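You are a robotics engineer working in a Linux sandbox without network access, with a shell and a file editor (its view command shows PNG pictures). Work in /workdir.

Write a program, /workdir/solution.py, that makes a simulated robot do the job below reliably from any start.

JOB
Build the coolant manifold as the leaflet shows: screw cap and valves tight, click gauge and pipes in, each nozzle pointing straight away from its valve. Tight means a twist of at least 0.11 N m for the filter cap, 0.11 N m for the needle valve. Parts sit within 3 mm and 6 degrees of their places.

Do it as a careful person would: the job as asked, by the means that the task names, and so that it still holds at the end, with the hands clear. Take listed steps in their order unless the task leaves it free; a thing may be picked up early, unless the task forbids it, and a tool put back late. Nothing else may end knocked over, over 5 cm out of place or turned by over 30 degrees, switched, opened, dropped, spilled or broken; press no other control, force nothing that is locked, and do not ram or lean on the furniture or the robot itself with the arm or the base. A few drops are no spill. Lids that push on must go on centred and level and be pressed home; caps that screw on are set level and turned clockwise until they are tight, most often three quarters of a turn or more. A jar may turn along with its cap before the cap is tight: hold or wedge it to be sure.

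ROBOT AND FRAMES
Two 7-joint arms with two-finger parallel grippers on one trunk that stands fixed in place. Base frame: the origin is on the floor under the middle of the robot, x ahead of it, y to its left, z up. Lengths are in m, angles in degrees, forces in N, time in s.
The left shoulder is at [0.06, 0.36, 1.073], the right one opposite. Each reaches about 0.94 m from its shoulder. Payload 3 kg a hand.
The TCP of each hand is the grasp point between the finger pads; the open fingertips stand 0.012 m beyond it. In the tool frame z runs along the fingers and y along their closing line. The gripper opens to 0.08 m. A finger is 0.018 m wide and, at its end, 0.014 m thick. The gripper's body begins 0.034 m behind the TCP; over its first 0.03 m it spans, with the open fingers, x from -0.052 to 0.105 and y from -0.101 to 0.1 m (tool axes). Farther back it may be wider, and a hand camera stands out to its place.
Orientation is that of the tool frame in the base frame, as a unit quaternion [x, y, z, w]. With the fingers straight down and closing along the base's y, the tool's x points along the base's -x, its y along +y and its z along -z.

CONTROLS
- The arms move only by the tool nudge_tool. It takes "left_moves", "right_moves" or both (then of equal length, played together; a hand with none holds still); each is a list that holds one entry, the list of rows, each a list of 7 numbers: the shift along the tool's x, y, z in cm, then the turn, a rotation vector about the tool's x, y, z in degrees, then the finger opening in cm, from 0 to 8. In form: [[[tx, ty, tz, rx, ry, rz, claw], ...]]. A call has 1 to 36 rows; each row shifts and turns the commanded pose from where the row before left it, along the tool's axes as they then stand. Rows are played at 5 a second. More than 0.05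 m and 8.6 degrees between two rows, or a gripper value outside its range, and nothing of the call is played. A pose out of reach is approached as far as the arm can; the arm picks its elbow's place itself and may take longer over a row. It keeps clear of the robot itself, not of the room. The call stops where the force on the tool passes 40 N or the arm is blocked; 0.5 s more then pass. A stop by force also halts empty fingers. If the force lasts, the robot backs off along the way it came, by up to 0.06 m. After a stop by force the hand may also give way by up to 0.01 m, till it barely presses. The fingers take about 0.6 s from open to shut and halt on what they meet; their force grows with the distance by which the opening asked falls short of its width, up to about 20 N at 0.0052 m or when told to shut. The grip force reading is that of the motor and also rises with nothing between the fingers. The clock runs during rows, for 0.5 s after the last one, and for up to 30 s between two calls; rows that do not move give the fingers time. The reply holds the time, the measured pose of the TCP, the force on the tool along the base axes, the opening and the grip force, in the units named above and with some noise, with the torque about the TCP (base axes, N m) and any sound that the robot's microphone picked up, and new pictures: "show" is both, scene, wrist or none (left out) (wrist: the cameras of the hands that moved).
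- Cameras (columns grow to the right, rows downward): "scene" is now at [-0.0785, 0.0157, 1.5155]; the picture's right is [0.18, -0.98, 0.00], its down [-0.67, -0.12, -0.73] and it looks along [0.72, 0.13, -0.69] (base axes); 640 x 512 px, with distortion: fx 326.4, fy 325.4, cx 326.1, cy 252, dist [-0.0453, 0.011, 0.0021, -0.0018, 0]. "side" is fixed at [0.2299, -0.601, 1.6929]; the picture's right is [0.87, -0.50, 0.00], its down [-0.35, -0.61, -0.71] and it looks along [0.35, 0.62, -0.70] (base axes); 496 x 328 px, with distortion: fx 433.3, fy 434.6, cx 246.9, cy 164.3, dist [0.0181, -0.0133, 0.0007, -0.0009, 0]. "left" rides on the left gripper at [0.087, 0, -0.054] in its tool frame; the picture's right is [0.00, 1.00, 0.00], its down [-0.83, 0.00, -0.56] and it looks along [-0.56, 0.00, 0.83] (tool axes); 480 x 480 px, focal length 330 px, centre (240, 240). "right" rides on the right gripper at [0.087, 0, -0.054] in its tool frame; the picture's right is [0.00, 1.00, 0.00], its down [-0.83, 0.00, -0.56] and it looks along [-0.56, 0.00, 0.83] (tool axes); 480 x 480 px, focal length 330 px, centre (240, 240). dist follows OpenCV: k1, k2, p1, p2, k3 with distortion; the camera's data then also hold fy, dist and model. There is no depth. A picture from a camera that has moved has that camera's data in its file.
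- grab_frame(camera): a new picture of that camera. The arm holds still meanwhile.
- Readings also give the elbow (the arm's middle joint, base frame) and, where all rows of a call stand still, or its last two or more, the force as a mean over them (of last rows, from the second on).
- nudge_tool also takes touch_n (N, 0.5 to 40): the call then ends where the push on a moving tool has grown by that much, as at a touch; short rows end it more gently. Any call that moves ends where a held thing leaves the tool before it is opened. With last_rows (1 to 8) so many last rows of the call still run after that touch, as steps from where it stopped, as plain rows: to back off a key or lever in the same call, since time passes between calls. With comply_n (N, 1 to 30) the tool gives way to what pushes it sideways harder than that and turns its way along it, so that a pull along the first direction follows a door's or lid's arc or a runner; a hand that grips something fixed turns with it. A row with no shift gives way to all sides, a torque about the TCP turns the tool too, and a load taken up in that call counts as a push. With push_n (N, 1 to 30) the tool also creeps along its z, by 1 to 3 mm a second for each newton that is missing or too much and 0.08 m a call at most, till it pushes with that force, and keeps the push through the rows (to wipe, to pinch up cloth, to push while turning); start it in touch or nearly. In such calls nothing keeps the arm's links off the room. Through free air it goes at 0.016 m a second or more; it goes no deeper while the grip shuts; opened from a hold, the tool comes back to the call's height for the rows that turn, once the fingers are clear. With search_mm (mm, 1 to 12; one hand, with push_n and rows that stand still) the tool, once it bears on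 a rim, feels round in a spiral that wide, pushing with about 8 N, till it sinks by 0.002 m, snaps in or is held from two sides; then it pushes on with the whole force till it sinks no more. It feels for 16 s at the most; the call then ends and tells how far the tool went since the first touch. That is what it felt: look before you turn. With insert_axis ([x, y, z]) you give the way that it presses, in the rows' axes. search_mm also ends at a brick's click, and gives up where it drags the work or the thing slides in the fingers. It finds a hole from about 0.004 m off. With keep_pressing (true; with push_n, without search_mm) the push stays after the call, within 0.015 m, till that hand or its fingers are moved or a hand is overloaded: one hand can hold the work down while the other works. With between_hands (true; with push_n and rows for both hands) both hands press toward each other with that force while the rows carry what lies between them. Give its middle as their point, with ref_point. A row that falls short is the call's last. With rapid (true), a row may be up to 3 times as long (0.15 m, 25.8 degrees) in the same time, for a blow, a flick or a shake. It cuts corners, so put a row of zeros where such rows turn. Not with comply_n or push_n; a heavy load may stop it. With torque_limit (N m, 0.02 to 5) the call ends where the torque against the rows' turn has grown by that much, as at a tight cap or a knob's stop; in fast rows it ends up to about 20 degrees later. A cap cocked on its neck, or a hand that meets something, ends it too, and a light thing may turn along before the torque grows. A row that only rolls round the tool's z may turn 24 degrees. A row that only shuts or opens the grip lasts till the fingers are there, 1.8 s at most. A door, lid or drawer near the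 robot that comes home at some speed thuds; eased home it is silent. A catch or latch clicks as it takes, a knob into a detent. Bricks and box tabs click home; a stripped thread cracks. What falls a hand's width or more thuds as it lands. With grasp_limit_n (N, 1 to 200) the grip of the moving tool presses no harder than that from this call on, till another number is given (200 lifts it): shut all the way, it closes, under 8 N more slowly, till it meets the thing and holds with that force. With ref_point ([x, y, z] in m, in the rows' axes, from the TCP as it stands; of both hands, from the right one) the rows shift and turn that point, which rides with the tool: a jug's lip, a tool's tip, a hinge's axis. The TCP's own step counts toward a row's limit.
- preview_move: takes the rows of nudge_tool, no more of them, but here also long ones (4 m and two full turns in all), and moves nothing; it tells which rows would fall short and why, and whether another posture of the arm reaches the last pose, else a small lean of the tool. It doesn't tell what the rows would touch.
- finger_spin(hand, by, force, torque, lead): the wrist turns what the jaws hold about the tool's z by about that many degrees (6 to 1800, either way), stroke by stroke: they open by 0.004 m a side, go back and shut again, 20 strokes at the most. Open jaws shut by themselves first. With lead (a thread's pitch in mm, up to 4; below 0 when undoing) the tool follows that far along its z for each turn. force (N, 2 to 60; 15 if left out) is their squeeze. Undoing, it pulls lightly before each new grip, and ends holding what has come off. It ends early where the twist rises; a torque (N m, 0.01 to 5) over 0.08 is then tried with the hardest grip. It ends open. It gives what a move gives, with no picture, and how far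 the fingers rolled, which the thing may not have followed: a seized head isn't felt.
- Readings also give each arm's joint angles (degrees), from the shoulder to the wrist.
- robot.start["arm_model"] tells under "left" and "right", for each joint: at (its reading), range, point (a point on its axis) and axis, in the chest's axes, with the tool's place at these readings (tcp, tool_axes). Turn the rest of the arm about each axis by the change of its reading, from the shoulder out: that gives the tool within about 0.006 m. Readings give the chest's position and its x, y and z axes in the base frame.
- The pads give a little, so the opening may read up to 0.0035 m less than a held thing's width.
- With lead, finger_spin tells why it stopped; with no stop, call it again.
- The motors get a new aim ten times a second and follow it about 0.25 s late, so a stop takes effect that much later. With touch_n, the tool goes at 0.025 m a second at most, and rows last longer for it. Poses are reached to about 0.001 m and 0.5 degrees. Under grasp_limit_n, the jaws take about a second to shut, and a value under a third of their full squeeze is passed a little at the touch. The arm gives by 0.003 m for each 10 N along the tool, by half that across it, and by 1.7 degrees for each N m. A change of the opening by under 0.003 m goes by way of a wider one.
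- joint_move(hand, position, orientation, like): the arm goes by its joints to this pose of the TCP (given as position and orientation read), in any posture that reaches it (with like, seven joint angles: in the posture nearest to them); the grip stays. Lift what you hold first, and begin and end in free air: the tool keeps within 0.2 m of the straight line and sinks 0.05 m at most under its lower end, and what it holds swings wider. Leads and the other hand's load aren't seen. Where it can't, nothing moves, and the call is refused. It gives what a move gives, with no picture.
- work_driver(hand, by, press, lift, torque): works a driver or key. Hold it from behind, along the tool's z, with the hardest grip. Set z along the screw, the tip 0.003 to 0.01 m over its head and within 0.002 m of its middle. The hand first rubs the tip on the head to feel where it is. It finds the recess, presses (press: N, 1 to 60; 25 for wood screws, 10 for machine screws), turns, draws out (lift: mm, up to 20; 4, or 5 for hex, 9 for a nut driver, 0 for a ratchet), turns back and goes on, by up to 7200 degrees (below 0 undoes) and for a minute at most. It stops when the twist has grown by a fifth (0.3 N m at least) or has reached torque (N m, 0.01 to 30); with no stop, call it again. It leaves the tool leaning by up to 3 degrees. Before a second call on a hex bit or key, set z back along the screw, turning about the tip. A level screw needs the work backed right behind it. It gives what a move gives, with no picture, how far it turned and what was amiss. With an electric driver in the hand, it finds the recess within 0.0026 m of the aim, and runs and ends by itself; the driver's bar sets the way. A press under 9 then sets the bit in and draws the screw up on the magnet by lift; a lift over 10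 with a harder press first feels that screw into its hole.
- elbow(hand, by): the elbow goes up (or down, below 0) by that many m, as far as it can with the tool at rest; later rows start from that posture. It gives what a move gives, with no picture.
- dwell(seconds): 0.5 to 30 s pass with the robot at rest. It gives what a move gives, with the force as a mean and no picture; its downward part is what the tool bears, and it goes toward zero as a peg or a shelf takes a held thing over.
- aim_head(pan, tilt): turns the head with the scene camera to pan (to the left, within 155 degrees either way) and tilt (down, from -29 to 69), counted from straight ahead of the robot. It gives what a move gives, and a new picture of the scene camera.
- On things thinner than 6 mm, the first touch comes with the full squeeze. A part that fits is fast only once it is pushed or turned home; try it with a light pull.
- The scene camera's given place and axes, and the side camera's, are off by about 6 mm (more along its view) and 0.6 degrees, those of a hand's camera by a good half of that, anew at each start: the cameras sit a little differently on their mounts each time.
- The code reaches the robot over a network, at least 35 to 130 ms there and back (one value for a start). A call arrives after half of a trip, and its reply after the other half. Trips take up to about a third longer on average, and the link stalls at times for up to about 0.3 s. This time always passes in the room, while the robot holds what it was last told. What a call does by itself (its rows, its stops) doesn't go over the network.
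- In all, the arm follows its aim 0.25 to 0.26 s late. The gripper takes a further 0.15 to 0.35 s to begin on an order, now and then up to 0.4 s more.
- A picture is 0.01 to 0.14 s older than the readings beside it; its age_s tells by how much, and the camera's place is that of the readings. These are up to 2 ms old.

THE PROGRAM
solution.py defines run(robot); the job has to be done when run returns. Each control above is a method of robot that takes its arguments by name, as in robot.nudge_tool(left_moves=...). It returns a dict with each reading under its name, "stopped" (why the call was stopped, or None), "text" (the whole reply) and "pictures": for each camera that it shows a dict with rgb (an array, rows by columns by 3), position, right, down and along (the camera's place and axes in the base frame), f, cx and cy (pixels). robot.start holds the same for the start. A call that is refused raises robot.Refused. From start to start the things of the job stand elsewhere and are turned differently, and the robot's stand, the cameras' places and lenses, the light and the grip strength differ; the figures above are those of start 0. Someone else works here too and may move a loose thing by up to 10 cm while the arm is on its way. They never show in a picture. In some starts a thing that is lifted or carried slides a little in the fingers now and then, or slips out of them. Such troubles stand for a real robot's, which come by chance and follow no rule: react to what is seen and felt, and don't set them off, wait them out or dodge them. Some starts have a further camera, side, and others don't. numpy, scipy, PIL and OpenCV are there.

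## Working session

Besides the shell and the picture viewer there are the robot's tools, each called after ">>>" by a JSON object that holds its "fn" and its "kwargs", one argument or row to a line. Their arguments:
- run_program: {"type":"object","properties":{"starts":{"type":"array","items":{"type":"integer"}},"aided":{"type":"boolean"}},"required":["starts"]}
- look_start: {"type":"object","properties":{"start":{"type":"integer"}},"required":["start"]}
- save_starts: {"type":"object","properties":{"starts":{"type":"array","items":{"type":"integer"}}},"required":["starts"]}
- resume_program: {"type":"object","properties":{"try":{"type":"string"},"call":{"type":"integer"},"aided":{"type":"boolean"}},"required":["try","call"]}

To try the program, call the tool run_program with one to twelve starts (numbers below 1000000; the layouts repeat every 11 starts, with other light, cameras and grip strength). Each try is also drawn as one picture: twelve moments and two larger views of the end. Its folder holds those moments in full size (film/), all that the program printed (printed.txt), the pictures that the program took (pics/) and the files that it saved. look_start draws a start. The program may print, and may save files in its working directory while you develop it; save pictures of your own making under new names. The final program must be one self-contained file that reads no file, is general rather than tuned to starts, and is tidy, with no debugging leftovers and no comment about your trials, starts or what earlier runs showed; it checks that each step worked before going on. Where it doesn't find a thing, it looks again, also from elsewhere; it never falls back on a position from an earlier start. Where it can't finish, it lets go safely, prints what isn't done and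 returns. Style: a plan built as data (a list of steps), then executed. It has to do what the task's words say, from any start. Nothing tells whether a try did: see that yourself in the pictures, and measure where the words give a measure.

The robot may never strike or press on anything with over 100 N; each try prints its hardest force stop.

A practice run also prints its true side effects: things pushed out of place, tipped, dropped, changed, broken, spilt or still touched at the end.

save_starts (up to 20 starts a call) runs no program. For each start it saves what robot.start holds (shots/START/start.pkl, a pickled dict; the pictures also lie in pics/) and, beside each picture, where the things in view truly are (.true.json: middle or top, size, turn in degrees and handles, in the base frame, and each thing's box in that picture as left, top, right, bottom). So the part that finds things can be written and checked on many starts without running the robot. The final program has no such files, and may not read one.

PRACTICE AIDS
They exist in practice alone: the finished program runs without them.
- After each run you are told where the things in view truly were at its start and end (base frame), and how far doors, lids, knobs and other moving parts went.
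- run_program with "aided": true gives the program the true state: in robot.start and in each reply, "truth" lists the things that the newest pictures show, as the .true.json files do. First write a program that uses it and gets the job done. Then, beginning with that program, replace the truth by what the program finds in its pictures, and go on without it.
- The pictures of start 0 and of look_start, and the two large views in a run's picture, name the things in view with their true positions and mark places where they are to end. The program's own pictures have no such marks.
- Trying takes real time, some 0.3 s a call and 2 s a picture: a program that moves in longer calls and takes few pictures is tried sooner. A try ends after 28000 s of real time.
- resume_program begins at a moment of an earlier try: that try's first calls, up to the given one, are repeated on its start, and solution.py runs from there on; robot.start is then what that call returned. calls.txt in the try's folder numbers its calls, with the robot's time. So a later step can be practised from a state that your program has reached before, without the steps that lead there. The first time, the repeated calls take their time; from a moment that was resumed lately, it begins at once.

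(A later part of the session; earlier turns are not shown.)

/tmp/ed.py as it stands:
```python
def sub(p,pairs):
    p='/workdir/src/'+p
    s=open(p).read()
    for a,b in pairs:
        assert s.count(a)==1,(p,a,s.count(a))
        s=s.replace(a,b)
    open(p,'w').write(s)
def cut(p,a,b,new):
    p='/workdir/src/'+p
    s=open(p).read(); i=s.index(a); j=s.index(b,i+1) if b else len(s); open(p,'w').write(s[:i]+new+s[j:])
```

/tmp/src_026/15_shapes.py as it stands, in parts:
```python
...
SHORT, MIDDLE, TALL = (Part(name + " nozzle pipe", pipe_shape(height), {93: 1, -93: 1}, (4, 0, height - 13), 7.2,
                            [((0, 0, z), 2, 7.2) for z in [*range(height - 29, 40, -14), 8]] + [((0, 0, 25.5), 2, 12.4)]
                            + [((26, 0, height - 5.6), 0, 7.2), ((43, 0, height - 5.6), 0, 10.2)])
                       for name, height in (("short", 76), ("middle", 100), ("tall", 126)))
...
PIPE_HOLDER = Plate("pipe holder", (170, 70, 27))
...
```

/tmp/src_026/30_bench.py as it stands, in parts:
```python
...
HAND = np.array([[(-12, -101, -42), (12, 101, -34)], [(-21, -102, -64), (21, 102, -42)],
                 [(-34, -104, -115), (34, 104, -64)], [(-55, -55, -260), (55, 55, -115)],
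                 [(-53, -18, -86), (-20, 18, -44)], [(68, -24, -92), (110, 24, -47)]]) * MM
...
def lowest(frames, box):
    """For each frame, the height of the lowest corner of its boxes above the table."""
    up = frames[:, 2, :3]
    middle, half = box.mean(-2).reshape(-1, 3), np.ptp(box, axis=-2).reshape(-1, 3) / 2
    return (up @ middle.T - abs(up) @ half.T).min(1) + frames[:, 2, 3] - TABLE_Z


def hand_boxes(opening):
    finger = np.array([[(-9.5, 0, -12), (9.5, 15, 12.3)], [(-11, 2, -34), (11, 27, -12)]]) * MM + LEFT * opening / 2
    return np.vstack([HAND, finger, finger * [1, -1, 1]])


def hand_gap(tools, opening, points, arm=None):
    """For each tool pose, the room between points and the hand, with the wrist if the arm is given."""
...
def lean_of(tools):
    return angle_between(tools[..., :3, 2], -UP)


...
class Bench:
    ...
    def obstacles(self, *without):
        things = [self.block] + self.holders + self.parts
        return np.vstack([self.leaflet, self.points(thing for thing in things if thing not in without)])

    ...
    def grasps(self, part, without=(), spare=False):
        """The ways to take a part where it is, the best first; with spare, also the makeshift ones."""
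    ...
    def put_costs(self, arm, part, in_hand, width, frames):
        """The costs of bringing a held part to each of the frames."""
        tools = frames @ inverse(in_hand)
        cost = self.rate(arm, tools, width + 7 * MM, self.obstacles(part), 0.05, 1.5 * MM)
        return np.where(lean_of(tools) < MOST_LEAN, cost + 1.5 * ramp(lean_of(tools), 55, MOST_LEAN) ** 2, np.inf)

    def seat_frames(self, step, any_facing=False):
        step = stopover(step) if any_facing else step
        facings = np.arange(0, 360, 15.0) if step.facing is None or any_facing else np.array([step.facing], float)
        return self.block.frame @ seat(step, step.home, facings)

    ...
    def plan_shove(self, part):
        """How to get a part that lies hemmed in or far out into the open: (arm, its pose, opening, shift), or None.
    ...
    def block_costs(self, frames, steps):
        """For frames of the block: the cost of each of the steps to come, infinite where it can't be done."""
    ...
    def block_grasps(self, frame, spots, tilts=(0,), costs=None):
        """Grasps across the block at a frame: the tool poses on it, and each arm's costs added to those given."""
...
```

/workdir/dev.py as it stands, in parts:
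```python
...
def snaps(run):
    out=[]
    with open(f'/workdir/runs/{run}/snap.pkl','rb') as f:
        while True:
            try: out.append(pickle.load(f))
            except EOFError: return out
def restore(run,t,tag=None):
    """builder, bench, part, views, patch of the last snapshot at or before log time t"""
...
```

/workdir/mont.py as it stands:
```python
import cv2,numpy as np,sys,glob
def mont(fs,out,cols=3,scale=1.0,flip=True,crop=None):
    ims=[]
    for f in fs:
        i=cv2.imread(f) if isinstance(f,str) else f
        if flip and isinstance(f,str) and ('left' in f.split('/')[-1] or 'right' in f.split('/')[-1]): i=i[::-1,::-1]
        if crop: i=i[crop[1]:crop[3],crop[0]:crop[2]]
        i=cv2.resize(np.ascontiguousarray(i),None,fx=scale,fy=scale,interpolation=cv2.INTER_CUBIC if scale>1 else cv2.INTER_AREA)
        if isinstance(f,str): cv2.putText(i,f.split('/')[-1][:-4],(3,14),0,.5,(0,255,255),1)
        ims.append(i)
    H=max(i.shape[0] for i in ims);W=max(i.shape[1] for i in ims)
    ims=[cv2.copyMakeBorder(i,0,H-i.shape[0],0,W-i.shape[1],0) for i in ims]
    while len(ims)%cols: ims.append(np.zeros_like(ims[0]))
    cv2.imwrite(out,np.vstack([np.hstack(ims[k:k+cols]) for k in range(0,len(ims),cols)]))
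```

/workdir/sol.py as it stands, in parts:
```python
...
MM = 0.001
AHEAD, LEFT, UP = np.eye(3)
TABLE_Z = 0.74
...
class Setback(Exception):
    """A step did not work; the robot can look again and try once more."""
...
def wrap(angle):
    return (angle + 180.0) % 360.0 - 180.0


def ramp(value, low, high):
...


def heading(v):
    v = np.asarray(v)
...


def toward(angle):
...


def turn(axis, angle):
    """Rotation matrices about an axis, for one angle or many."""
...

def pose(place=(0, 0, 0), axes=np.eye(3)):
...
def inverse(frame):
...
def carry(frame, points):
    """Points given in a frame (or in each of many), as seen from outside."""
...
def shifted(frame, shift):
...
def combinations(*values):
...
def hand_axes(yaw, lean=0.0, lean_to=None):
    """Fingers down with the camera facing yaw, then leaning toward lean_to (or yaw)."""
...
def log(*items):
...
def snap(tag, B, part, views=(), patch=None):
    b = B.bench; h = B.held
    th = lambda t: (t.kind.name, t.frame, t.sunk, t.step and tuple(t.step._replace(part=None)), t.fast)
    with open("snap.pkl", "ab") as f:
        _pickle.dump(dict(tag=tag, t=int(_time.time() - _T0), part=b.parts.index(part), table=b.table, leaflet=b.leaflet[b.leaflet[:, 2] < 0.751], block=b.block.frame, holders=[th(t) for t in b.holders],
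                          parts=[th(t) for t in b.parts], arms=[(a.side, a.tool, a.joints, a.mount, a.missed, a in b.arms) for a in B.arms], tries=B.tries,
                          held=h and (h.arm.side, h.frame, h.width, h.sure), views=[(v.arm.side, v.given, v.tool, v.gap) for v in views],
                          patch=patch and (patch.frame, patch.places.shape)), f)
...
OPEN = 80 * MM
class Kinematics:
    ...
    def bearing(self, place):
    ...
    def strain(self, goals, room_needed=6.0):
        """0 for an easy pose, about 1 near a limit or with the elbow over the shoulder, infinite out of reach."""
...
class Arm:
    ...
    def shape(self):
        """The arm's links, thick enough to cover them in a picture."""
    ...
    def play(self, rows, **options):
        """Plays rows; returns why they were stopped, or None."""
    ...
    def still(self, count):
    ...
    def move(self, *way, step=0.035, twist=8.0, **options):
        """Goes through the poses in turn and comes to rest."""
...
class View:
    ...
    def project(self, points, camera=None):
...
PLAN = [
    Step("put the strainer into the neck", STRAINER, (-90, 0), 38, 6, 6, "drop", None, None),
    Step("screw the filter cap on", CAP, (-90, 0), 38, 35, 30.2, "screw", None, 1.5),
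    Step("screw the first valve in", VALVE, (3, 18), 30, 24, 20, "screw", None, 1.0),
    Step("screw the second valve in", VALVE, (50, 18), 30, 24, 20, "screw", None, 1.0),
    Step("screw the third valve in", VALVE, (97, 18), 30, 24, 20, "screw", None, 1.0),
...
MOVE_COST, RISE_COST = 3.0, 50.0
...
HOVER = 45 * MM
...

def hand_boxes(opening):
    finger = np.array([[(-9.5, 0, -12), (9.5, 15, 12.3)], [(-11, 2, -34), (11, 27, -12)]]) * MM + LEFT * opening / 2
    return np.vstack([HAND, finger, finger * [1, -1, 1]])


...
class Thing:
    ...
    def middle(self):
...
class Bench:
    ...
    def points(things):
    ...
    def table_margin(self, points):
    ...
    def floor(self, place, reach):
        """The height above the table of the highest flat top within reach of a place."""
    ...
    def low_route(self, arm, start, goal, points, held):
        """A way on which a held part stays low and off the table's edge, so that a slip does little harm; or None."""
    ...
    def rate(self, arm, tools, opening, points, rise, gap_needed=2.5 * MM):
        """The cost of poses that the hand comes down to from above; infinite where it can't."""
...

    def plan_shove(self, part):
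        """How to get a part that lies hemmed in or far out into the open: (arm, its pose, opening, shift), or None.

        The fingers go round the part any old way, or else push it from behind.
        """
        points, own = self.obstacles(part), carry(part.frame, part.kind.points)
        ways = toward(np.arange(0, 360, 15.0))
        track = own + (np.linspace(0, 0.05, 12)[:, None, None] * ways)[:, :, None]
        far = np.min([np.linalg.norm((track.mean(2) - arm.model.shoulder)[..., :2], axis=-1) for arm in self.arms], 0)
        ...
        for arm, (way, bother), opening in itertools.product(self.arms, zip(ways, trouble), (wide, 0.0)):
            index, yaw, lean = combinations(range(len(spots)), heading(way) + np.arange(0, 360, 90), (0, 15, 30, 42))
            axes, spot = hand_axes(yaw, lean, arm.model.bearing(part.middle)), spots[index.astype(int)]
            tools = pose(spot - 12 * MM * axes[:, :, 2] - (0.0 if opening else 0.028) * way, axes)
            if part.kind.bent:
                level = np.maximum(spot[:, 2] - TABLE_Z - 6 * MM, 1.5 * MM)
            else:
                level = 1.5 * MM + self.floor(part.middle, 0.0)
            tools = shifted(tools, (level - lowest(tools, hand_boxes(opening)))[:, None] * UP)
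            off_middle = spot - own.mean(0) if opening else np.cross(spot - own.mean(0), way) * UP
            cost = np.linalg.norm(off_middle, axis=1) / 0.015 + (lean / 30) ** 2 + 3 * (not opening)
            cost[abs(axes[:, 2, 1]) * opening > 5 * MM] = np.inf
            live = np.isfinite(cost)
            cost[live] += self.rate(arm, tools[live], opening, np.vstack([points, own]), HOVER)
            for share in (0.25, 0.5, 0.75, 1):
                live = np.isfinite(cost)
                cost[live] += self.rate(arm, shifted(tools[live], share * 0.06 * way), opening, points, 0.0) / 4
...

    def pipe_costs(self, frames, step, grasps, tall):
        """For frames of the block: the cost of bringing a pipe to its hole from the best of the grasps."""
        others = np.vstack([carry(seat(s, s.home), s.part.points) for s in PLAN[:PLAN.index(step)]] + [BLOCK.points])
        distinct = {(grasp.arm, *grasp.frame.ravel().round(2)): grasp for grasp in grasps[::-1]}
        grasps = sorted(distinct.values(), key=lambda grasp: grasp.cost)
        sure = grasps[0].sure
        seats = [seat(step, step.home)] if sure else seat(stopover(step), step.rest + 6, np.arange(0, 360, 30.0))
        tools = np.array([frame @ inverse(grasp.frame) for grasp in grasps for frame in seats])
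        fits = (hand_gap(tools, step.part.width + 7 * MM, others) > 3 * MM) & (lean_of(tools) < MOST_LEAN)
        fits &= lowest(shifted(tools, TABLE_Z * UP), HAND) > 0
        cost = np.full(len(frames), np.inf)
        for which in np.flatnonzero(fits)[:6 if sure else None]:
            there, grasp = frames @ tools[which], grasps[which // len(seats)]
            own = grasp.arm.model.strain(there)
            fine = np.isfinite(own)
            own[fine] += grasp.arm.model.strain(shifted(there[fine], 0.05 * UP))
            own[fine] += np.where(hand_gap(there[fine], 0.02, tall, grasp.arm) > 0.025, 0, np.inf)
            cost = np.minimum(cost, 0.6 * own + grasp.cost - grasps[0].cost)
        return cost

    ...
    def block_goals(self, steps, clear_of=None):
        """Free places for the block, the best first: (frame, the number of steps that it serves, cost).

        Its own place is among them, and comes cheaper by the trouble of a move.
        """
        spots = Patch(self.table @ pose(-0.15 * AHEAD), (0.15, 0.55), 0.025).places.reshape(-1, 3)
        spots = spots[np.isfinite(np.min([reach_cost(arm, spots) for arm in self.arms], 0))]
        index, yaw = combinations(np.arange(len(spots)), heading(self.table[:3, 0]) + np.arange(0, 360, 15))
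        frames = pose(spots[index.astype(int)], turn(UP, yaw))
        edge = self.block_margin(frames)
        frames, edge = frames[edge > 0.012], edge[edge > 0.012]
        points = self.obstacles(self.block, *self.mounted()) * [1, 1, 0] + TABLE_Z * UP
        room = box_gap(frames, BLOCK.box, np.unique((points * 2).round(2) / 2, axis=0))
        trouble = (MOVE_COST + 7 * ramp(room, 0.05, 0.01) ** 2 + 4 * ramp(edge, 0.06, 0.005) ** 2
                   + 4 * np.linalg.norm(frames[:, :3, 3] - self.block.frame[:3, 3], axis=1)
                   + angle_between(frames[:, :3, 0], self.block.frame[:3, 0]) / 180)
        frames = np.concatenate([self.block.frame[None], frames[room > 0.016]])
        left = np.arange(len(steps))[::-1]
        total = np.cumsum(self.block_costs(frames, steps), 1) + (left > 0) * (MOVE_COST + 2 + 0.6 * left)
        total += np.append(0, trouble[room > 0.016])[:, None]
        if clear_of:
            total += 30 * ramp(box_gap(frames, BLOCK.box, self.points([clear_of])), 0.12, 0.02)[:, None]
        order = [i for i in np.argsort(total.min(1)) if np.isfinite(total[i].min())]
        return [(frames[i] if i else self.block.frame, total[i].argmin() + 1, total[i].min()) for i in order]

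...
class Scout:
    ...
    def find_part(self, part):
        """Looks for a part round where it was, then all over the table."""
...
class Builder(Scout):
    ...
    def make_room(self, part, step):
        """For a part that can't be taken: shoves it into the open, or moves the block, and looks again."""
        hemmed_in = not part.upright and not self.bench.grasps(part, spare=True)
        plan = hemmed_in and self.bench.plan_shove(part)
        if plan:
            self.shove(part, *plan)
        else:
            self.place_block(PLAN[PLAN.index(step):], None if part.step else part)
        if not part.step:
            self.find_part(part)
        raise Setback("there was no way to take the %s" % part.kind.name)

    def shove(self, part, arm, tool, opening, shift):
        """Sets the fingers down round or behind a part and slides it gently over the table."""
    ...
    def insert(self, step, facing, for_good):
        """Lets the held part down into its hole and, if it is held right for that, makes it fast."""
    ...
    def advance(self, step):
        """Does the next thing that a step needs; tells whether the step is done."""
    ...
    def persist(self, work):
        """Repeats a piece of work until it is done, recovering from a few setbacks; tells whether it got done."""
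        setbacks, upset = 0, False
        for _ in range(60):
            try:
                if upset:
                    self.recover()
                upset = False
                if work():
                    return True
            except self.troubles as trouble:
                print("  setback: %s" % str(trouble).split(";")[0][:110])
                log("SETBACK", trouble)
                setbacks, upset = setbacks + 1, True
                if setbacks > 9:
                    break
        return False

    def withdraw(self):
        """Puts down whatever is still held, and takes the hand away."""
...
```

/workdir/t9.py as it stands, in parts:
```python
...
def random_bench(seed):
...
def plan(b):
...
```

```bash
cd /workdir; sed -n '362,366p;388,400p;417,426p;445,453p;581,592p' runs/027_start132/log.txt | cut -c1-150; cat near.py; python - <<'E'
import sys; sys.path.insert(0,'/workdir')
from dev import *
B,b,p,V,patch=restore('027_start132',1226,'find')
ims=[]
for v in V:
    q=v.project(p.middle[None])[0].astype(int); im=np.pad(v.rgb[:,:,::-1],((100,100),(100,100),(0,0)))[q[1]:q[1]+200,q[0]:q[0]+200]; ims.append(cv2.resize(im,None,fx=2,fy=2,interpolation=cv2.INTER_CUBIC)[::-1,::-1])
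cv2.imwrite('/tmp/a.png',np.hstack(ims))
ims=[cv2.imread(f'/tmp/stuck{k}.png') for k in (140,141,153,164)]
cv2.imwrite('/tmp/b.png',cv2.resize(np.vstack([np.hstack(ims[:2]),np.hstack(ims[2:])]),None,fx=1.5,fy=1.5))
E
```

```text
1125 grasp 2.46 right 20 True 0.0072
1128 feel None [-0.2, 1.1, -0.6]
1133 closed 0.683 0.0071 39.1 [0.6, 0.2, 0.0] 0.00382
1136 go right [612.1 89.6 862.2 y-177.3 t159.5] [859, 859, 868, 859, 828, 828, 847, 862] 30
1137 SETBACK the right arm stopped: stopped in row 1 (right hand): the held thing left the tool; the commanded pose is now the measured one
1167 go right [558.5 87.6 990.7 y-171.7 t168.0] [990] 1
1171 go joints 44 33 -3 81 2 78 32 | 42 33 0 81 0 78 33
1172 block 0.795 [592.4 86.1 740.0 y92.7 t0.0] [591.1 84.0 740.0 y92.7 t0.0]
1184 drag right [846.0 -143.5 810.9 y105.3 t138.0] 0 [-0.058, -0.0155, 0.0]
1184 go right [846.0 -143.5 855.9 y105.3 t138.0] [915, 855] 2
1193 go joints 20 54 -2 85 27 -1 67 | 15 54 1 86 1 -2 89
1195 feel None [0.0, 0.2, 0.2]
1202 feel None [0.8, -0.8, 0.1]
1205 go right [757.9 -120.4 949.2 y151.1 t180.0] [949] 1
1206 go joints 27 42 -11 75 8 64 44 | 19 42 0 75 0 63 48
1207 go right [790.7 -195.6 949.2 y-103.9 t180.0] [949] 1
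1210 go joints 8 44 6 72 -5 65 -61 | 13 43 0 72 0 64 -63
1211 go right [814.0 -142.3 955.8 y16.1 t168.0] [955] 1
1247 drag right [843.5 -163.8 811.7 y-74.7 t138.0] 0 [-0.058, -0.0155, 0.0]
1247 go right [843.5 -163.8 856.7 y-74.7 t138.0] [856] 1
1253 go joints 9 52 4 90 -14 -3 -80 | 12 52 3 90 3 -4 -95
1255 feel None [0.2, 0.7, -0.4]
1257 feel None [0.0, 0.1, -0.2]
1259 go right [765.8 -110.5 949.2 y136.0 t180.0] [949] 1
1262 go joints 37 47 -26 71 20 66 54 | 20 44 0 72 0 64 64
1262 elbow [37.0, 47.0, -26.0, 71.0, 20.0, 66.0, 54.0] 1.26e+03
1263 ELBOW [32.0, 45.0, -18.0, 71.0, 13.0, 65.0, 57.0] None 1.26e+03
1263 go right [777.9 -191.7 949.2 y-119.0 t180.0] [949] 1
1302 drag right [824.8 -188.1 811.4 y105.3 t138.0] 0 [-0.0155, 0.058, 0.0]
1302 go right [824.8 -188.1 856.4 y105.3 t138.0] [856] 1
1309 go joints 12 50 6 93 35 -6 52 | 8 49 6 96 5 -7 79
1311 feel None [1.1, 0.6, -1.0]
1316 feel None [0.2, -0.3, 0.2]
1318 go right [779.5 -52.5 945.1 y109.3 t168.0] [945] 1
1319 go joints 42 47 -27 75 24 51 82 | 23 44 0 76 -1 48 95
1319 elbow [42.0, 47.0, -27.0, 75.0, 24.0, 51.0, 82.0] 1.33e+03
1320 ELBOW [37.0, 45.0, -20.0, 76.0, 17.0, 50.0, 86.0] None 1.33e+03
1601 drag right [848.8 -162.0 785.4 y-75.0 t165.0] 0 [-0.058, -0.0155, 0.0]
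1601 go right [848.8 -162.0 830.4 y-75.0 t165.0] [870, 830] 2
1609 go joints 2 61 17 66 -20 40 -82 | 14 59 0 67 1 39 -92
1612 feel None [-0.5, -0.5, 0.2]
1616 feel None [-0.2, -0.1, -0.5]
1618 go right [766.2 -108.6 949.2 y136.2 t180.0] [849, 949] 2
1621 go joints 24 44 -7 72 6 65 60 | 19 44 0 72 0 65 63
1622 go right [778.5 -189.7 949.2 y-118.8 t180.0] [949] 1
1624 go joints 7 42 9 75 -7 64 -44 | 14 41 0 75 0 63 -47
1624 go right [816.3 -154.6 955.5 y0.8 t168.0] [955] 1
1627 go joints -5 48 29 73 -26 53 -154 | 15 44 0 74 1 50 -166
1627 elbow [-5.0, 48.0, 29.0, 73.0, -26.0, 53.0, -154.0] 1.67e+03
import sys,glob,json,numpy as np
from mont import mont
def near(run,x,y,z=None,n=1,after=0,before=9999,side=None):
    out=[]
    for f in sorted(glob.glob(f'runs/{run}/pics/*_left.json')+glob.glob(f'runs/{run}/pics/*_right.json')):
        k=int(f.split('/')[-1].split('_')[0])
        if not after<=k<=before: continue
        j=json.load(open(f)); p=np.array(j['position']); a=np.array(j['along']); t=np.array([x,y,z or 760])/1000-p
        d=np.linalg.norm(t); ang=np.degrees(np.arccos(t@a/d))
        if ang<30: out.append((d,k,f[:-5]+'.png'))
    return [f for d,k,f in sorted(out)[:n]]
import cv2
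from geo import load,proj
def crops(run,x,y,z,n=3,half=.04,px=230,**k):
    out=[]
    for f in near(run,x,y,z,n,**k):
        p=load(f); P=np.array([x,y,z])/1000; c=proj(p,P); r=half*330/((P-p['position'])@p['along'])
        M=np.array([[-2*r/px,0,c[0]+r],[0,-2*r/px,c[1]+r]])
        im=cv2.warpAffine(np.ascontiguousarray(p['rgb'][:,:,::-1]),M,(px,px),flags=cv2.INTER_CUBIC|cv2.WARP_INVERSE_MAP)
        im=np.clip((im/255.)**.75*255,0,255).astype(np.uint8)
        cv2.putText(im,run[-2:]+' '+f.split('/')[-1][:-4],(2,12),0,.4,(0,255,255)); out.append(im)
    return out
```

View /tmp/a.png

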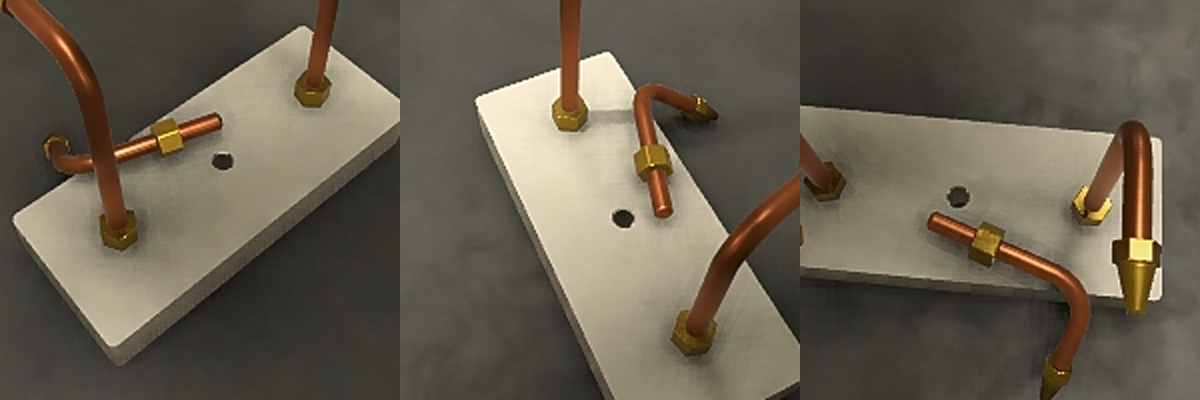

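View /tmp/b.png

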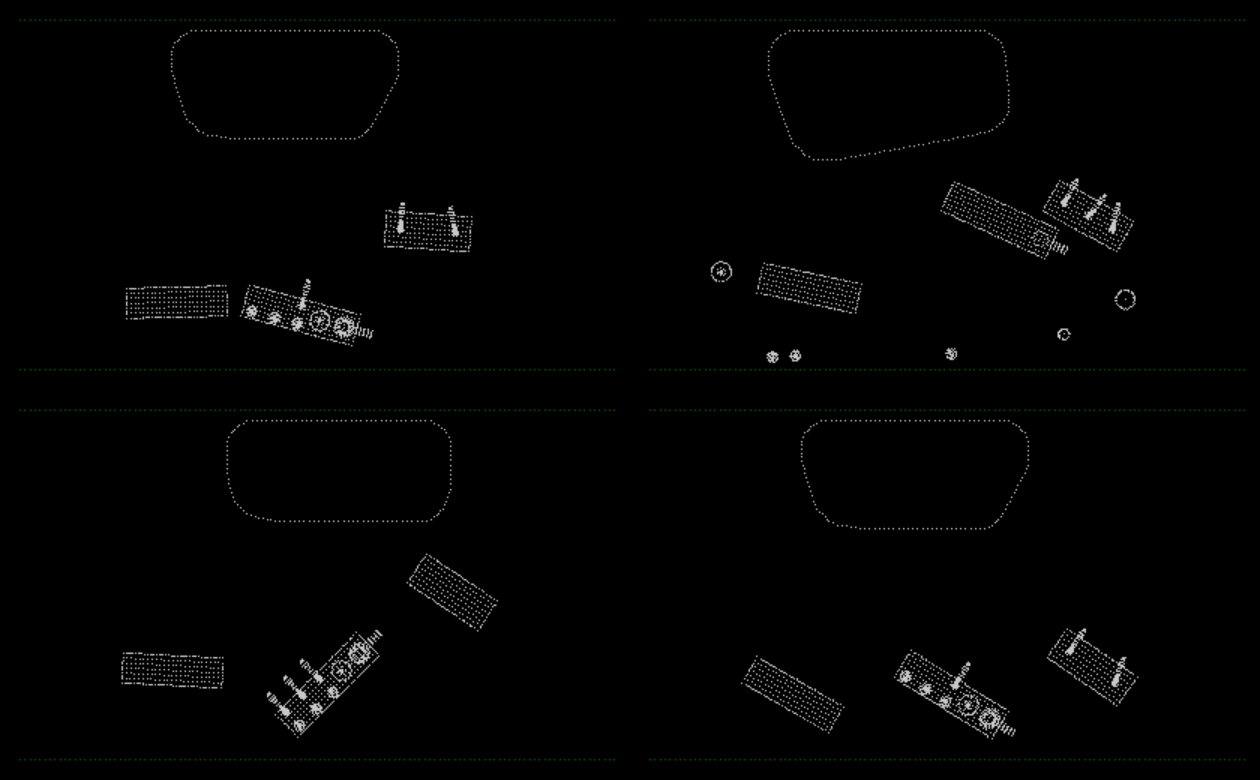

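```bash
cd /workdir; sed -n 284,293p src/30_bench.py; cat > /tmp/d1.py <<'E'
import sys; sys.path.insert(0,'/workdir')
from t9 import *
B,b,p,V,_=restore('027_start132',1184,'take')
arm,tool,op,sh=b.plan_shove(p); H=hand_boxes(op)
print(tool[:3,3],op,'body low',lowest(tool[None],H[:len(HAND)]),'finger low',lowest(tool[None],H[len(HAND):]),'pipe top',carry(p.frame,p.kind.points)[:,2].max()-.74)
L,b=random_bench(153); plan(b); L,b0=random_bench(153)
p=b.parts[8]; p.frame,p.sunk,p.step=b0.parts[8].frame,.02,None
G=b.grasps(p); print(len(G),[(g.arm.side[0],round(g.cost,1),round(float(lean_of(g.tool)))) for g in G[:12]])
print(b.block_costs(b.block.frame[None],PLAN[8:]))
F=b.seat_frames(PLAN[8])
for g in G[::max(1,len(G)//25)]:
    T=F@inverse(g.frame); print(g.arm.side[0],round(g.cost,1),round(float(lean_of(g.tool))),g.arm.model.strain(T).round(1),g.arm.model.strain(shifted(T,.05*UP)).round(1),(hand_gap(T,.0142,b.obstacles(p),g.arm)*1000).round(1),b.put_costs(g.arm,p,g.frame,g.width,F))
L,b=random_bench(141)
print([np.linalg.norm((b.block.frame[:3,3]-a.model.shoulder)[:2]) for a in b.arms])
tools,costs=b.block_grasps(b.block.frame,np.arange(-100,101,20),(0,-8,8,-14,14)); print(np.isfinite(costs).sum(1),costs.min(1))
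E
OMP_NUM_THREADS=1 python /tmp/d1.py
```

```text
    def rate(self, arm, tools, opening, points, rise, gap_needed=2.5 * MM):
        """The cost of poses that the hand comes down to from above; infinite where it can't."""
        cost = np.where(lowest(tools, hand_boxes(opening)) > 1 * MM, arm.model.strain(tools) + arm.doubt(tools), np.inf)
        for height in (0, rise / 3, rise * 2 / 3, rise):
            live = np.flatnonzero(np.isfinite(cost))
            gap = hand_gap(shifted(tools[live], height * UP), opening, points, arm)
            cost[live] += np.where(gap > gap_needed, (0.6 if height else 2.0) * ramp(gap, 10 * MM, 0) ** 2, np.inf)
        live = np.flatnonzero(np.isfinite(cost))
        cost[live] += 0.3 * arm.model.strain(shifted(tools[live], rise * UP))
        return cost
[ 0.84597742 -0.14354342  0.81091465] 0.0 body low [0.02845948] finger low [0.05161846] pipe top 0.04121130831276365
0 []
[[0.52498806]]
[np.float64(0.863412339615594), np.float64(0.8721992536360742)]
[0 0] [inf inf]
```

```bash
cd /workdir; cp sol.py /tmp/sol_027.py; cat > /tmp/e4.py <<'E'
exec(open('/workdir/ed.py').read())
sub('30_bench.py',[
("""def hand_boxes(opening):
    finger = np.array([[(-9.5, 0, -12), (9.5, 15, 12.3)], [(-11, 2, -34), (11, 27, -12)]]) * MM + LEFT * opening / 2
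    return np.vstack([HAND, finger, finger * [1, -1, 1]])
""","""def finger_boxes(opening):
    finger = np.array([[(-9.5, 0, -12), (9.5, 15, 12.3)], [(-11, 2, -34), (11, 27, -12)]]) * MM + LEFT * opening / 2
    return np.vstack([finger, finger * [1, -1, 1]])


def hand_boxes(opening):
    return np.vstack([HAND, finger_boxes(opening)])
"""),
("tools = shifted(tools, (level - lowest(tools, hand_boxes(opening)))[:, None] * UP)","tools = shifted(tools, (level - lowest(tools, finger_boxes(opening)))[:, None] * UP)"),
("""        Its own place is among them, and comes cheaper by the trouble of a move.
""","""        Its own place is among them, and comes cheaper by the trouble of a move. A place should serve all the pipes or
        none, as the first of them bars the grip by which the block is lifted.
"""),
("""        total = np.cumsum(self.block_costs(frames, steps), 1) + (left > 0) * (MOVE_COST + 2 + 0.6 * left)
""","""        next_move = MOVE_COST + 2 + 0.6 * left + [30 * step.part.bent for step in steps]
        total = np.cumsum(self.block_costs(frames, steps), 1) + (left > 0) * next_move
"""),
])
sub('50_build.py',[("if setbacks > 9:","if setbacks > 14:")])
E
python /tmp/e4.py; sh build.sh
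cat > /tmp/d2.py <<'E'
import sys,importlib.util
spec=importlib.util.spec_from_file_location('sol',sys.argv[1]); m=importlib.util.module_from_spec(spec); sys.modules['sol']=m; spec.loader.exec_module(m)
m.log=m.dump=m.snap=lambda *a,**k:None
sys.path.insert(0,'/workdir')
from dev import *
import re,os
for f in sorted(glob.glob('/workdir/runs/02[0-7]*/snap.pkl')):
    run=f.split('/')[-2]; L=open(f.replace('snap.pkl','log.txt')).read().split('\n')
    ts=[int(l.split()[0]) for l in L if 'no way to take' in l]; seen=[]
    for t in ts:
        try: B,b,p,V,_=restore(run,t,'take')
        except Exception as e: print(run,'x',repr(e)[:40]); break
        if p.upright or any(np.linalg.norm(p.middle-s)<.008 for s in seen): continue
        seen.append(p.middle)
        for a in B.arms: a.missed=[]
        if b.grasps(p,spare=True): continue
        pl=b.plan_shove(p); far=min(np.linalg.norm((p.middle-a.model.shoulder)[:2]) for a in b.arms)
        s='%s %d %s z%.0f far%.2f'%(run,t,p.kind.name[:5],p.middle[2]*1000-740,far)
        if pl:
            arm,tool,op,sh=pl; H=hand_boxes(op)
            s+=' op%.0f lean%.0f body%.0f finger%.0f way%.0f'%(op*1000,lean_of(tool),1000*lowest(tool[None],H[:len(HAND)])[0],1000*lowest(tool[None],H[len(HAND):])[0],heading(sh))
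        print(s,flush=True)
E
export OMP_NUM_THREADS=1; cd /tmp; python /tmp/d2.py /tmp/sol_027.py > /tmp/o.txt 2>&1 & cd /tmp; python /tmp/d2.py /workdir/sol.py > /tmp/n.txt 2>&1; wait; paste -d'|' /tmp/o.txt <(cut -d' ' -f6- /tmp/n.txt); cd /workdir; (python t9.py 140 141 & python t9.py 164 165; wait)
```

```text
020_start78 2115 middl z8 far0.88 op47 lean42 body3 finger24 way120|op0 lean42 body15 finger5 way90
020_start78 2636 tall  z25 far0.94 op47 lean42 body39 finger60 way120|far0.94 op47 lean42 body54 finger39 way120
020_start80 2309 tall  z9 far0.89|far0.89
021_start89 1369 short z19 far0.90 op0 lean42 body28 finger51 way-165|
021_start89 1805 short z9 far1.00|
021_start92 780 needl z11 far0.89 op60 lean30 body30 finger1 way165|op60 lean30 body30 finger1 way165
021_start92 832 needl z10 far0.87 op60 lean30 body30 finger1 way165|op60 lean30 body30 finger1 way165
021_start92 893 needl z10 far0.88 op60 lean30 body29 finger1 way165|op60 lean30 body29 finger1 way165
021_start92 946 needl z10 far0.88 op60 lean30 body29 finger1 way165|op60 lean30 body29 finger1 way165
021_start92 1058 needl z9 far0.88 op60 lean30 body29 finger1 way165|op60 lean30 body29 finger1 way165
021_start92 1514 needl z10 far0.90|
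022_start95 731 needl z10 far0.67|
022_start95 1992 short z7 far0.81 op0 lean30 body11 finger1 way-75|op0 lean30 body11 finger1 way-75
022_start95 2169 short z7 far0.79 op47 lean15 body37 finger2 way-90|op47 lean15 body37 finger2 way-90
022_start97 1701 short z31 far0.74 op47 lean42 body30 finger53 way-60|
027_start132 1227 short z20 far0.82 op0 lean42 body28 finger52 way-165|
164 L6 stay:4 c9l:5 t8
140 L6 c11l:6 c9l:3 t13
```

```bash
cd /workdir; cat > t13.py <<'E'
"""short pipe lying on its holder, random poses: grasp / shove available?"""
import sys; sys.path.insert(0,'/workdir')
from dev import *
sol.log=sol.snap=lambda *a:None
def case(seed):
    r=np.random.default_rng(seed); run='027_start%d'%(128+seed%11)
    d=[d for d in snaps(run) if d['tag']=='take' and d['part']==6][0]; B,b,p,V,_=restore(run,d['t'],'take')
    hole=p.frame[:3,3]; H=[h for h in b.holders if h.kind is PIPE_HOLDER][0]; oth=KDTree(b.points(b.parts[7:]))
    while True:
        rest=SHORT.rests[r.integers(2)][0]; F=pose(axes=turn(UP,r.uniform(0,360)))@shifted(rest,-rest[:3,3]*[1,1,0])
        F=shifted(F,[*(hole[:2]+r.normal(0,.012,2)),.027]); P=carry(F,SHORT.points)
        if oth.query(P)[0].min()>.004 and b.floor(P.mean(0),0)>0: break
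    p.frame,p.sunk=F,0
    return B,b,p
if __name__=='__main__':
  for seed in range(int(sys.argv[1]),int(sys.argv[2])):
    B,b,p=case(seed); s='%d L%d far%.2f'%(seed,(128+seed%11)%11,min(np.linalg.norm((p.middle-a.model.shoulder)[:2]) for a in b.arms))
    if b.grasps(p,spare=True): s+=' grasp'
    else:
        t=time.time(); pl=b.plan_shove(p)
        s+=' NONE' if not pl else ' op%.0f lean%.0f way%.0f len%.0f t%.0f'%(pl[2]*1000,lean_of(pl[1]),wrap(heading(pl[3])-pl[0].model.bearing(p.middle)),1000*np.linalg.norm(pl[3]),time.time()-t)
    print(s,end='; ',flush=True)
E
export OMP_NUM_THREADS=1; python t13.py 0 22 > /tmp/o.txt 2>&1 & python t13.py 22 44 > /tmp/n.txt 2>&1; wait; cat /tmp/o.txt /tmp/n.txt; sed -n '/^class Part/,/^VALVE_HOLDER/p' src/15_shapes.py
```

```text
0 L7 far0.71 grasp; 1 L8 far0.69 grasp; 2 L9 far0.77 grasp; 3 L10 far0.73 grasp; 4 L0 far0.77 grasp; 5 L1 far0.89 grasp; 6 L2 far0.82 grasp; 7 L3 far0.81 op47 lean0 way164 len60 t5; 8 L4 far0.75 grasp; 9 L5 far0.46 grasp; 10 L6 far0.88 grasp; 11 L7 far0.75 grasp; 12 L8 far0.75 grasp; 13 L9 far0.71 grasp; 14 L10 far0.73 grasp; 15 L0 far0.79 op47 lean0 way-167 len60 t6; 16 L1 far0.86 grasp; 17 L2 far0.81 grasp; 18 L3 far0.77 grasp; 19 L4 far0.80 grasp; 20 L5 far0.49 grasp; 21 L6 far0.86 grasp; 22 L7 far0.80 grasp; 23 L8 far0.72 grasp; 24 L9 far0.76 grasp; 25 L10 far0.75 grasp; 26 L0 far0.77 grasp; 27 L1 far0.88 grasp; 28 L2 far0.81 grasp; 29 L3 far0.74 grasp; 30 L4 far0.77 NONE; 31 L5 far0.47 grasp; 32 L6 far0.87 op47 lean30 way175 len60 t6; 33 L7 far0.77 grasp; 34 L8 far0.74 grasp; 35 L9 far0.72 grasp; 36 L10 far0.75 grasp; 37 L0 far0.78 grasp; 38 L1 far0.85 grasp; 39 L2 far0.80 grasp; 40 L3 far0.73 grasp; 41 L4 far0.82 grasp; 42 L5 far0.50 grasp; 43 L6 far0.88 op47 lean30 way-170 len60 t5; class Part:
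    """A kind of part. Its frame lies at the middle of its foot, z up its axis.

    rests tells for each tilt at which it can rest on the table which of its rods catches the eye.
    grip is the point where the pads take it as it stands, and width is the opening that then reads (in mm).
    holds is for when it doesn't stand, the best first: a point, the axis that runs through the pads there
    (None for a hold on its two ends), and the width.
    """

    def __init__(self, name, shape, rests, grip, width, holds):
        self.name, self.shape, self.grip, self.width = name, shape, np.multiply(grip, MM), width * MM
        self.holds = [(np.multiply(point, MM), axis, across * MM) for point, axis, across in holds]
        self.points = shape.skin()
        self.box = np.array([self.points.min(0), self.points.max(0)])
        self.bent = "pipe" in name
        self.rests = [(self.tilted(tilt), key) for tilt, key in rests.items()]

    def tilted(self, tilt):
        """Its frame when it touches the table at a tilt."""
        return pose([0, 0, TABLE_Z - (self.points @ turn(AHEAD, tilt)[2]).min()], turn(AHEAD, tilt))


class Plate:
    """A kind of flat, bright thing. Its frame lies on the table under its middle."""

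    def __init__(self, name, size, on_top=Shape(), beside=Shape()):
        self.name, self.size = name, np.array(size) * MM
        self.shape = plate_marks(self.size) + on_top
        xs, ys = (np.linspace(-half, half, int(half / (4 * MM))) for half in self.size[:2] / 2)
        top = np.stack(np.meshgrid(xs, ys, self.size[2:]), -1).reshape(-1, 3)
        self.fittings = (on_top + beside).skin()
        self.points = np.vstack([top, plate_marks(self.size * [1, 1, 0.5]).marks[:, :3], self.fittings])
        self.box = np.array([self.points.min(0) * [1, 1, 0], self.points.max(0)])


VALVE = Part("needle valve", stack((0, 11, 9.6, "brass"), (11, 19.2, 16.8, "brass"), (19.2, 23.8, 7, "steel"),
                                   (23.8, 35.9, 21.4, "red"), (35.9, 36.8, 18.8, "red")),
             {0: 3, 82: 3, 180: 3}, (0, 0, 27.5), 20.1,
             [((0, 0, 27.5), 2, 20.1), ((0, 0, 11), 2, 15.6), ((0, 0, 18.4), None, 36.3)])
GAUGE = Part("pressure gauge", stack((0, 1.7, 5, "brass"), (1.7, 13.5, 6.6, "brass"), (13.5, 35, 15.4, "brass"),
                                     (35, 50.6, 39.8, "steel"), (50.6, 51.9, 38.4, "white")),
             {0: 4, 64: 2, 90: 2, 180: 2}, (0, 0, 42.5), 39.2,
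             [((0, 0, 42.5), 2, 39.2), ((0, 0, 20), 2, 14.4), ((0, 0, 26), None, 50)])
STRAINER = Part("gauze strainer", stack((0, 1.3, 19.6, "white"), (1.3, 5.8, 22.4, "white"), (5.8, 42, 21, "steel"),
                                        (42, 46.5, 22.4, "white"), (46.5, 47.8, 19.6, "white")),
                {0: 3, 90: 3}, (0, 0, 42), 21.6,
                [((0, 0, 42), 2, 21.6), ((0, 0, 24), 2, 21), ((0, 0, 6), 2, 21.6), ((0, 0, 24), None, 47.4)])
CAP = Part("filter cap", stack((0, 7, 38.6, "blue"), (7, 29.6, 39.6, "blue"), (29.6, 31.6, 35, "blue")),
           {0: 1, 90: 1}, (0, 0, 16), 37.6, [((0, 0, 16), 2, 37.6), ((0, 0, 5), 2, 37.6), ((0, 0, 16), None, 31.2)])
SHORT, MIDDLE, TALL = (Part(name + " nozzle pipe", pipe_shape(height), {93: 1, -93: 1}, (4, 0, height - 13), 7.2,
                            [((0, 0, z), 2, 7.2) for z in [*range(height - 29, 40, -14), 8]] + [((0, 0, 25.5), 2, 12.4)]
                            + [((26, 0, height - 5.6), 0, 7.2), ((43, 0, height - 5.6), 0, 10.2)])
                       for name, height in (("short", 76), ("middle", 100), ("tall", 126)))

DIAL_GREEN, DIAL_RED = 64.0, -25.0  # the middles of the arcs on the gauge's scale
BLOCK_BALANCE = -2.0  # where the block balances, in mm along it
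BLOCK = Plate("manifold block", (230, 64, 30), Shape([rod((-90, 0, 30), (-90, 0, 37.5), 29, "brass")]),
              Shape([rod((-115, 0, 15), (-146, 0, 15), 15, "brass")]))
PIPE_HOLDER = Plate("pipe holder", (170, 70, 27))
HOLDER_HOLES = (-55, 0, 55)
VALVE_HOLDER = Plate("valve holder", (200, 60, 20))
```

```bash
cd /workdir; cat > /tmp/e5.py <<'E'
exec(open('/workdir/ed.py').read())
cut('30_bench.py','    def plan_shove(self, part):','    def pipe_costs(','''    def plan_shove(self, part, length):
        """How to get a part that lies hemmed in or far out into the open: (arm, its pose, opening, shift), or None.

        The fingers go round the part any old way, or else push it from behind.
        """
        points, own = self.obstacles(part), carry(part.frame, part.kind.points)
        ways = toward(np.arange(0, 360, 15.0))
        track = own + (np.linspace(0, length - 0.01, 12)[:, None, None] * ways)[:, :, None]
        far = np.min([np.linalg.norm((track.mean(2) - arm.model.shoulder)[..., :2], axis=-1) for arm in self.arms], 0)
        trouble = (8 * ramp(KDTree(points).query(track)[0].min(2), 8 * MM, 0).mean(0) + 12 * ramp(far[-1], 0.7, 0.9)
                   + 12 * ramp(KDTree(points[:, :2]).query(track[-1, ..., :2])[0], 0.07, 0).mean(1)
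                   + 12 * ramp(self.table_margin(track[-1]).min(1), 0.06, 0.0))
        useful = np.flatnonzero(far[-1] < np.maximum(0.83, far[0] - 0.01))
        inner = np.linspace(*part.kind.shape.ends.swapaxes(0, 1), 6).reshape(-1, 3)
        spots = carry(part.frame, inner[np.unique(inner.round(2), axis=0, return_index=True)[1]])
        index, askew, lean, depth = combinations(range(len(spots)), np.arange(0, 360, 30), (0, 15, 30, 42),
                                                 (6, 2) if part.kind.bent else (6,))
        spot, base = spots[index.astype(int)], (lean / 30) ** 2 + (askew % 90 > 0) + (6 - depth) / 3
        if part.kind.bent:
            level = np.maximum(spot[:, 2] - TABLE_Z - depth * MM, 1.5 * MM)
        else:
            level = 1.5 * MM + self.floor(part.middle, 0.0)
        plans, wide = [], min(OPEN, part.kind.width + 0.04)
        for arm, which, opening in itertools.product(self.arms, useful, (wide, 0.0)):
            way = ways[which]
            axes = hand_axes(heading(way) + askew, lean, arm.model.bearing(part.middle))
            tools = pose(spot - 12 * MM * axes[:, :, 2] - (0.0 if opening else 0.028) * way, axes)
            tools = shifted(tools, (level - lowest(tools, finger_boxes(opening)))[:, None] * UP)
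            off_middle = spot - own.mean(0) if opening else np.cross(spot - own.mean(0), way) * UP
            cost = base + np.linalg.norm(off_middle, axis=1) / 0.015 + 3 * (not opening)
            cost[abs(axes[:, 2, 1]) * max(opening, 15 * MM) > 5 * MM] = np.inf
            live = np.isfinite(cost)
            cost[live] += self.rate(arm, tools[live], opening, np.vstack([points, own]), HOVER)
            for share in (0.25, 0.5, 0.75, 1):
                live = np.isfinite(cost)
                cost[live] += self.rate(arm, shifted(tools[live], share * length * way), opening, points, 0.0) / 4
            plans.append((cost.min() + trouble[which], arm, tools[cost.argmin()], opening, length * way))
        plan = min(plans, key=lambda plan: plan[0], default=[np.inf])
        return plan[1:] if np.isfinite(plan[0]) else None

''')
sub('50_build.py',[("plan = hemmed_in and self.bench.plan_shove(part)","plan = hemmed_in and (self.bench.plan_shove(part, 0.06) or self.bench.plan_shove(part, 0.035))")])
E
python /tmp/e5.py; sh build.sh; sed -i 's/b.plan_shove(p)/(b.plan_shove(p,.06) or b.plan_shove(p,.035))/' t13.py /tmp/d2.py; sed -i "s/heading(sh))/heading(sh))+' len%.0f'%(1000*np.linalg.norm(sh))/" /tmp/d2.py
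export OMP_NUM_THREADS=1; (cd /tmp; time python /tmp/d2.py /workdir/sol.py) > /tmp/n.txt 2>&1 & (for k in 7 15 30 32 43; do python t13.py $k $((k+1)); done; python t13.py 44 110) > /tmp/o.txt 2>&1; wait; cat /tmp/n.txt; tr ';' '\n' < /tmp/o.txt | grep -v grasp
```

```text
020_start78 2115 middl z8 far0.88 op47 lean15 body39 finger5 way120 len60
020_start78 2636 tall  z25 far0.94 op47 lean42 body17 finger39 way135 len60
020_start80 2309 tall  z9 far0.89
021_start89 1369 short z19 far0.90
021_start89 1805 short z9 far1.00
021_start92 780 needl z11 far0.89 op60 lean30 body30 finger1 way165 len60
021_start92 832 needl z10 far0.87 op60 lean30 body30 finger1 way165 len60
021_start92 893 needl z10 far0.88 op60 lean30 body29 finger1 way165 len60
021_start92 946 needl z10 far0.88 op60 lean30 body29 finger1 way165 len60
021_start92 1058 needl z9 far0.88 op60 lean30 body29 finger1 way165 len60
021_start92 1514 needl z10 far0.90
022_start95 731 needl z10 far0.67 op60 lean15 body34 finger1 way-90 len60
022_start95 1992 short z7 far0.81 op47 lean15 body42 finger1 way105 len60
022_start95 2169 short z7 far0.79 op47 lean15 body37 finger2 way-90 len60
022_start97 1701 short z31 far0.74 op47 lean15 body67 finger34 way-165 len60
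027_start132 1227 short z20 far0.82 op47 lean0 body79 finger33 way-150 len60

real	2m24.305s
user	2m20.286s
sys	0m0.505s
7 L3 far0.81 op47 lean0 way164 len60 t6
 15 L0 far0.79 op47 lean0 way-167 len60 t11
 30 L4 far0.77 op0 lean30 way123 len60 t20
 32 L6 far0.87 op47 lean30 way175 len60 t3
 43 L6 far0.88 op47 lean30 way-170 len60 t2
 49 L1 far0.91 NONE
 51 L3 far0.82 NONE
 54 L6 far0.87 op47 lean42 way127 len60 t6
 72 L2 far0.83 NONE
 76 L6 far0.86 op47 lean30 way139 len60 t5
 78 L8 far0.78 op47 lean0 way104 len60 t8
 88 L7 far0.79 op47 lean0 way103 len60 t9
 93 L1 far0.85 NONE
 101 L9 far0.78 op47 lean30 way-179 len60 t8
 104 L1 far0.84 op0 lean42 way134 len60 t4
 109 L6 far0.87 op47 lean30 way-169 len60 t2
 
```

```bash
cd /workdir; cat hook.py
```

```text
# ---- DEV ONLY: drop practice
import random as _random
class Dropper(Builder):
    def __init__(self, robot):
        super().__init__(robot); self.rng = _random.Random(int(abs(robot.start["left_force"][0]) * 1e3 + np.asarray(robot.start["pictures"]["scene"]["rgb"]).sum()))
        self.to_drop = [self.rng.choice([SHORT, SHORT, MIDDLE]), self.rng.choice([VALVE, VALVE, GAUGE, CAP, STRAINER])]; self.pushed = self.rng.random() < 0.4
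    def take(self, part, step):
        if not part.upright and not self.pushed:
            self.pushed = True; plan = self.bench.plan_shove(part); log("PUSHTEST", part.frame)
            if plan:
                self.shove(part, *plan); self.find_part(part); log("PUSHED", part.frame); return None
        return super().take(part, step)
    def travel(self, arm, goal, without=()):
        held = self.held
        if held and held.thing.kind in self.to_drop:
            self.to_drop.remove(held.thing.kind)
            way = self.bench.low_route(arm, arm.tool, goal, self.bench.obstacles(held.thing), held)
            if way:
                rows = arm.rows(way, 0.02); k = self.rng.randint(3, max(3, min(14, len(rows) - 2)))
                rows = rows[:k + 2]
                for r in rows[max(0, k - 2):]: r[6] = float(min(8, arm.width * 100 + 0.5))
                arm.opening = min(OPEN, arm.width + 0.005)
                arm.play(rows + arm.still(4))
                log("DROPPED", held.thing.kind.name, k, len(way), arm.tool @ held.frame)
                raise Setback("practice drop")
        super().travel(arm, goal, without)
def run(robot):
    import builtins; globals()["print"] = lambda *a: builtins.print(*a) if "setback" not in a[0] else None
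    builder = Dropper(robot)
    if builder.persist(builder.survey):
        for step in PLAN:
            ok = builder.persist(lambda: builder.advance(step))
            log(("Done: " if ok else "FAILED: ") + step.title)
            if not ok:
                print("FAILED", step.title)
                builder.withdraw()
    builder.withdraw()
```

```bash
cd /workdir; cat > hook2.py <<'E'


# ---- DEV ONLY: the short pipe is let go over its holder
import random as _random
class Dropper(Builder):
    def __init__(self, robot):
        super().__init__(robot); self.rng = _random.Random(int(np.asarray(robot.start["pictures"]["scene"]["rgb"]).sum()))
        self.drops = 3; self.pushed = False; self.from_holder = False
    def take(self, part, step):
        self.from_holder = part.upright and not part.step
        if not part.upright and not self.pushed and self.bench.floor(part.middle, 0.01) > 0:
            grasps = self.bench.grasps(part, spare=True)
            self.pushed = True; log("ONHOLDER", part.frame, grasps and grasps[0].cost)
            plan = grasps and (self.bench.plan_shove(part, 0.06) or self.bench.plan_shove(part, 0.035))
            if plan:
                self.shove(part, *plan); self.find_part(part); log("PUSHED", part.frame); return None
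        return super().take(part, step)
    def travel(self, arm, goal, without=()):
        held = self.held
        if held and held.thing.kind is SHORT and self.drops and self.from_holder:
            self.drops -= 1
            way = self.bench.low_route(arm, arm.tool, goal, self.bench.obstacles(held.thing), held)
            if way:
                rows = arm.rows(way, 0.02); k = self.rng.randint(1, 3)
                rows = rows[:k]
                for r in rows[max(0, k - 2):]: r[6] = float(min(8, arm.width * 100 + 0.5))
                arm.opening = min(OPEN, arm.width + 0.005)
                arm.play(rows + arm.still(4))
                log("DROPPED", held.thing.kind.name, k, len(way), arm.tool @ held.frame)
                raise Setback("practice drop")
        super().travel(arm, goal, without)
def run(robot):
    builder = Dropper(robot)
    if builder.persist(builder.survey):
        step = PLAN[6]
        ok = builder.persist(lambda: builder.advance(step))
        log(("Done: " if ok else "FAILED: ") + step.title); print("OK" if ok else "FAILED")
    builder.withdraw()
E
cat sol.py hook2.py > solution.py; python -c "import solution"
```

```text
(no output)
```

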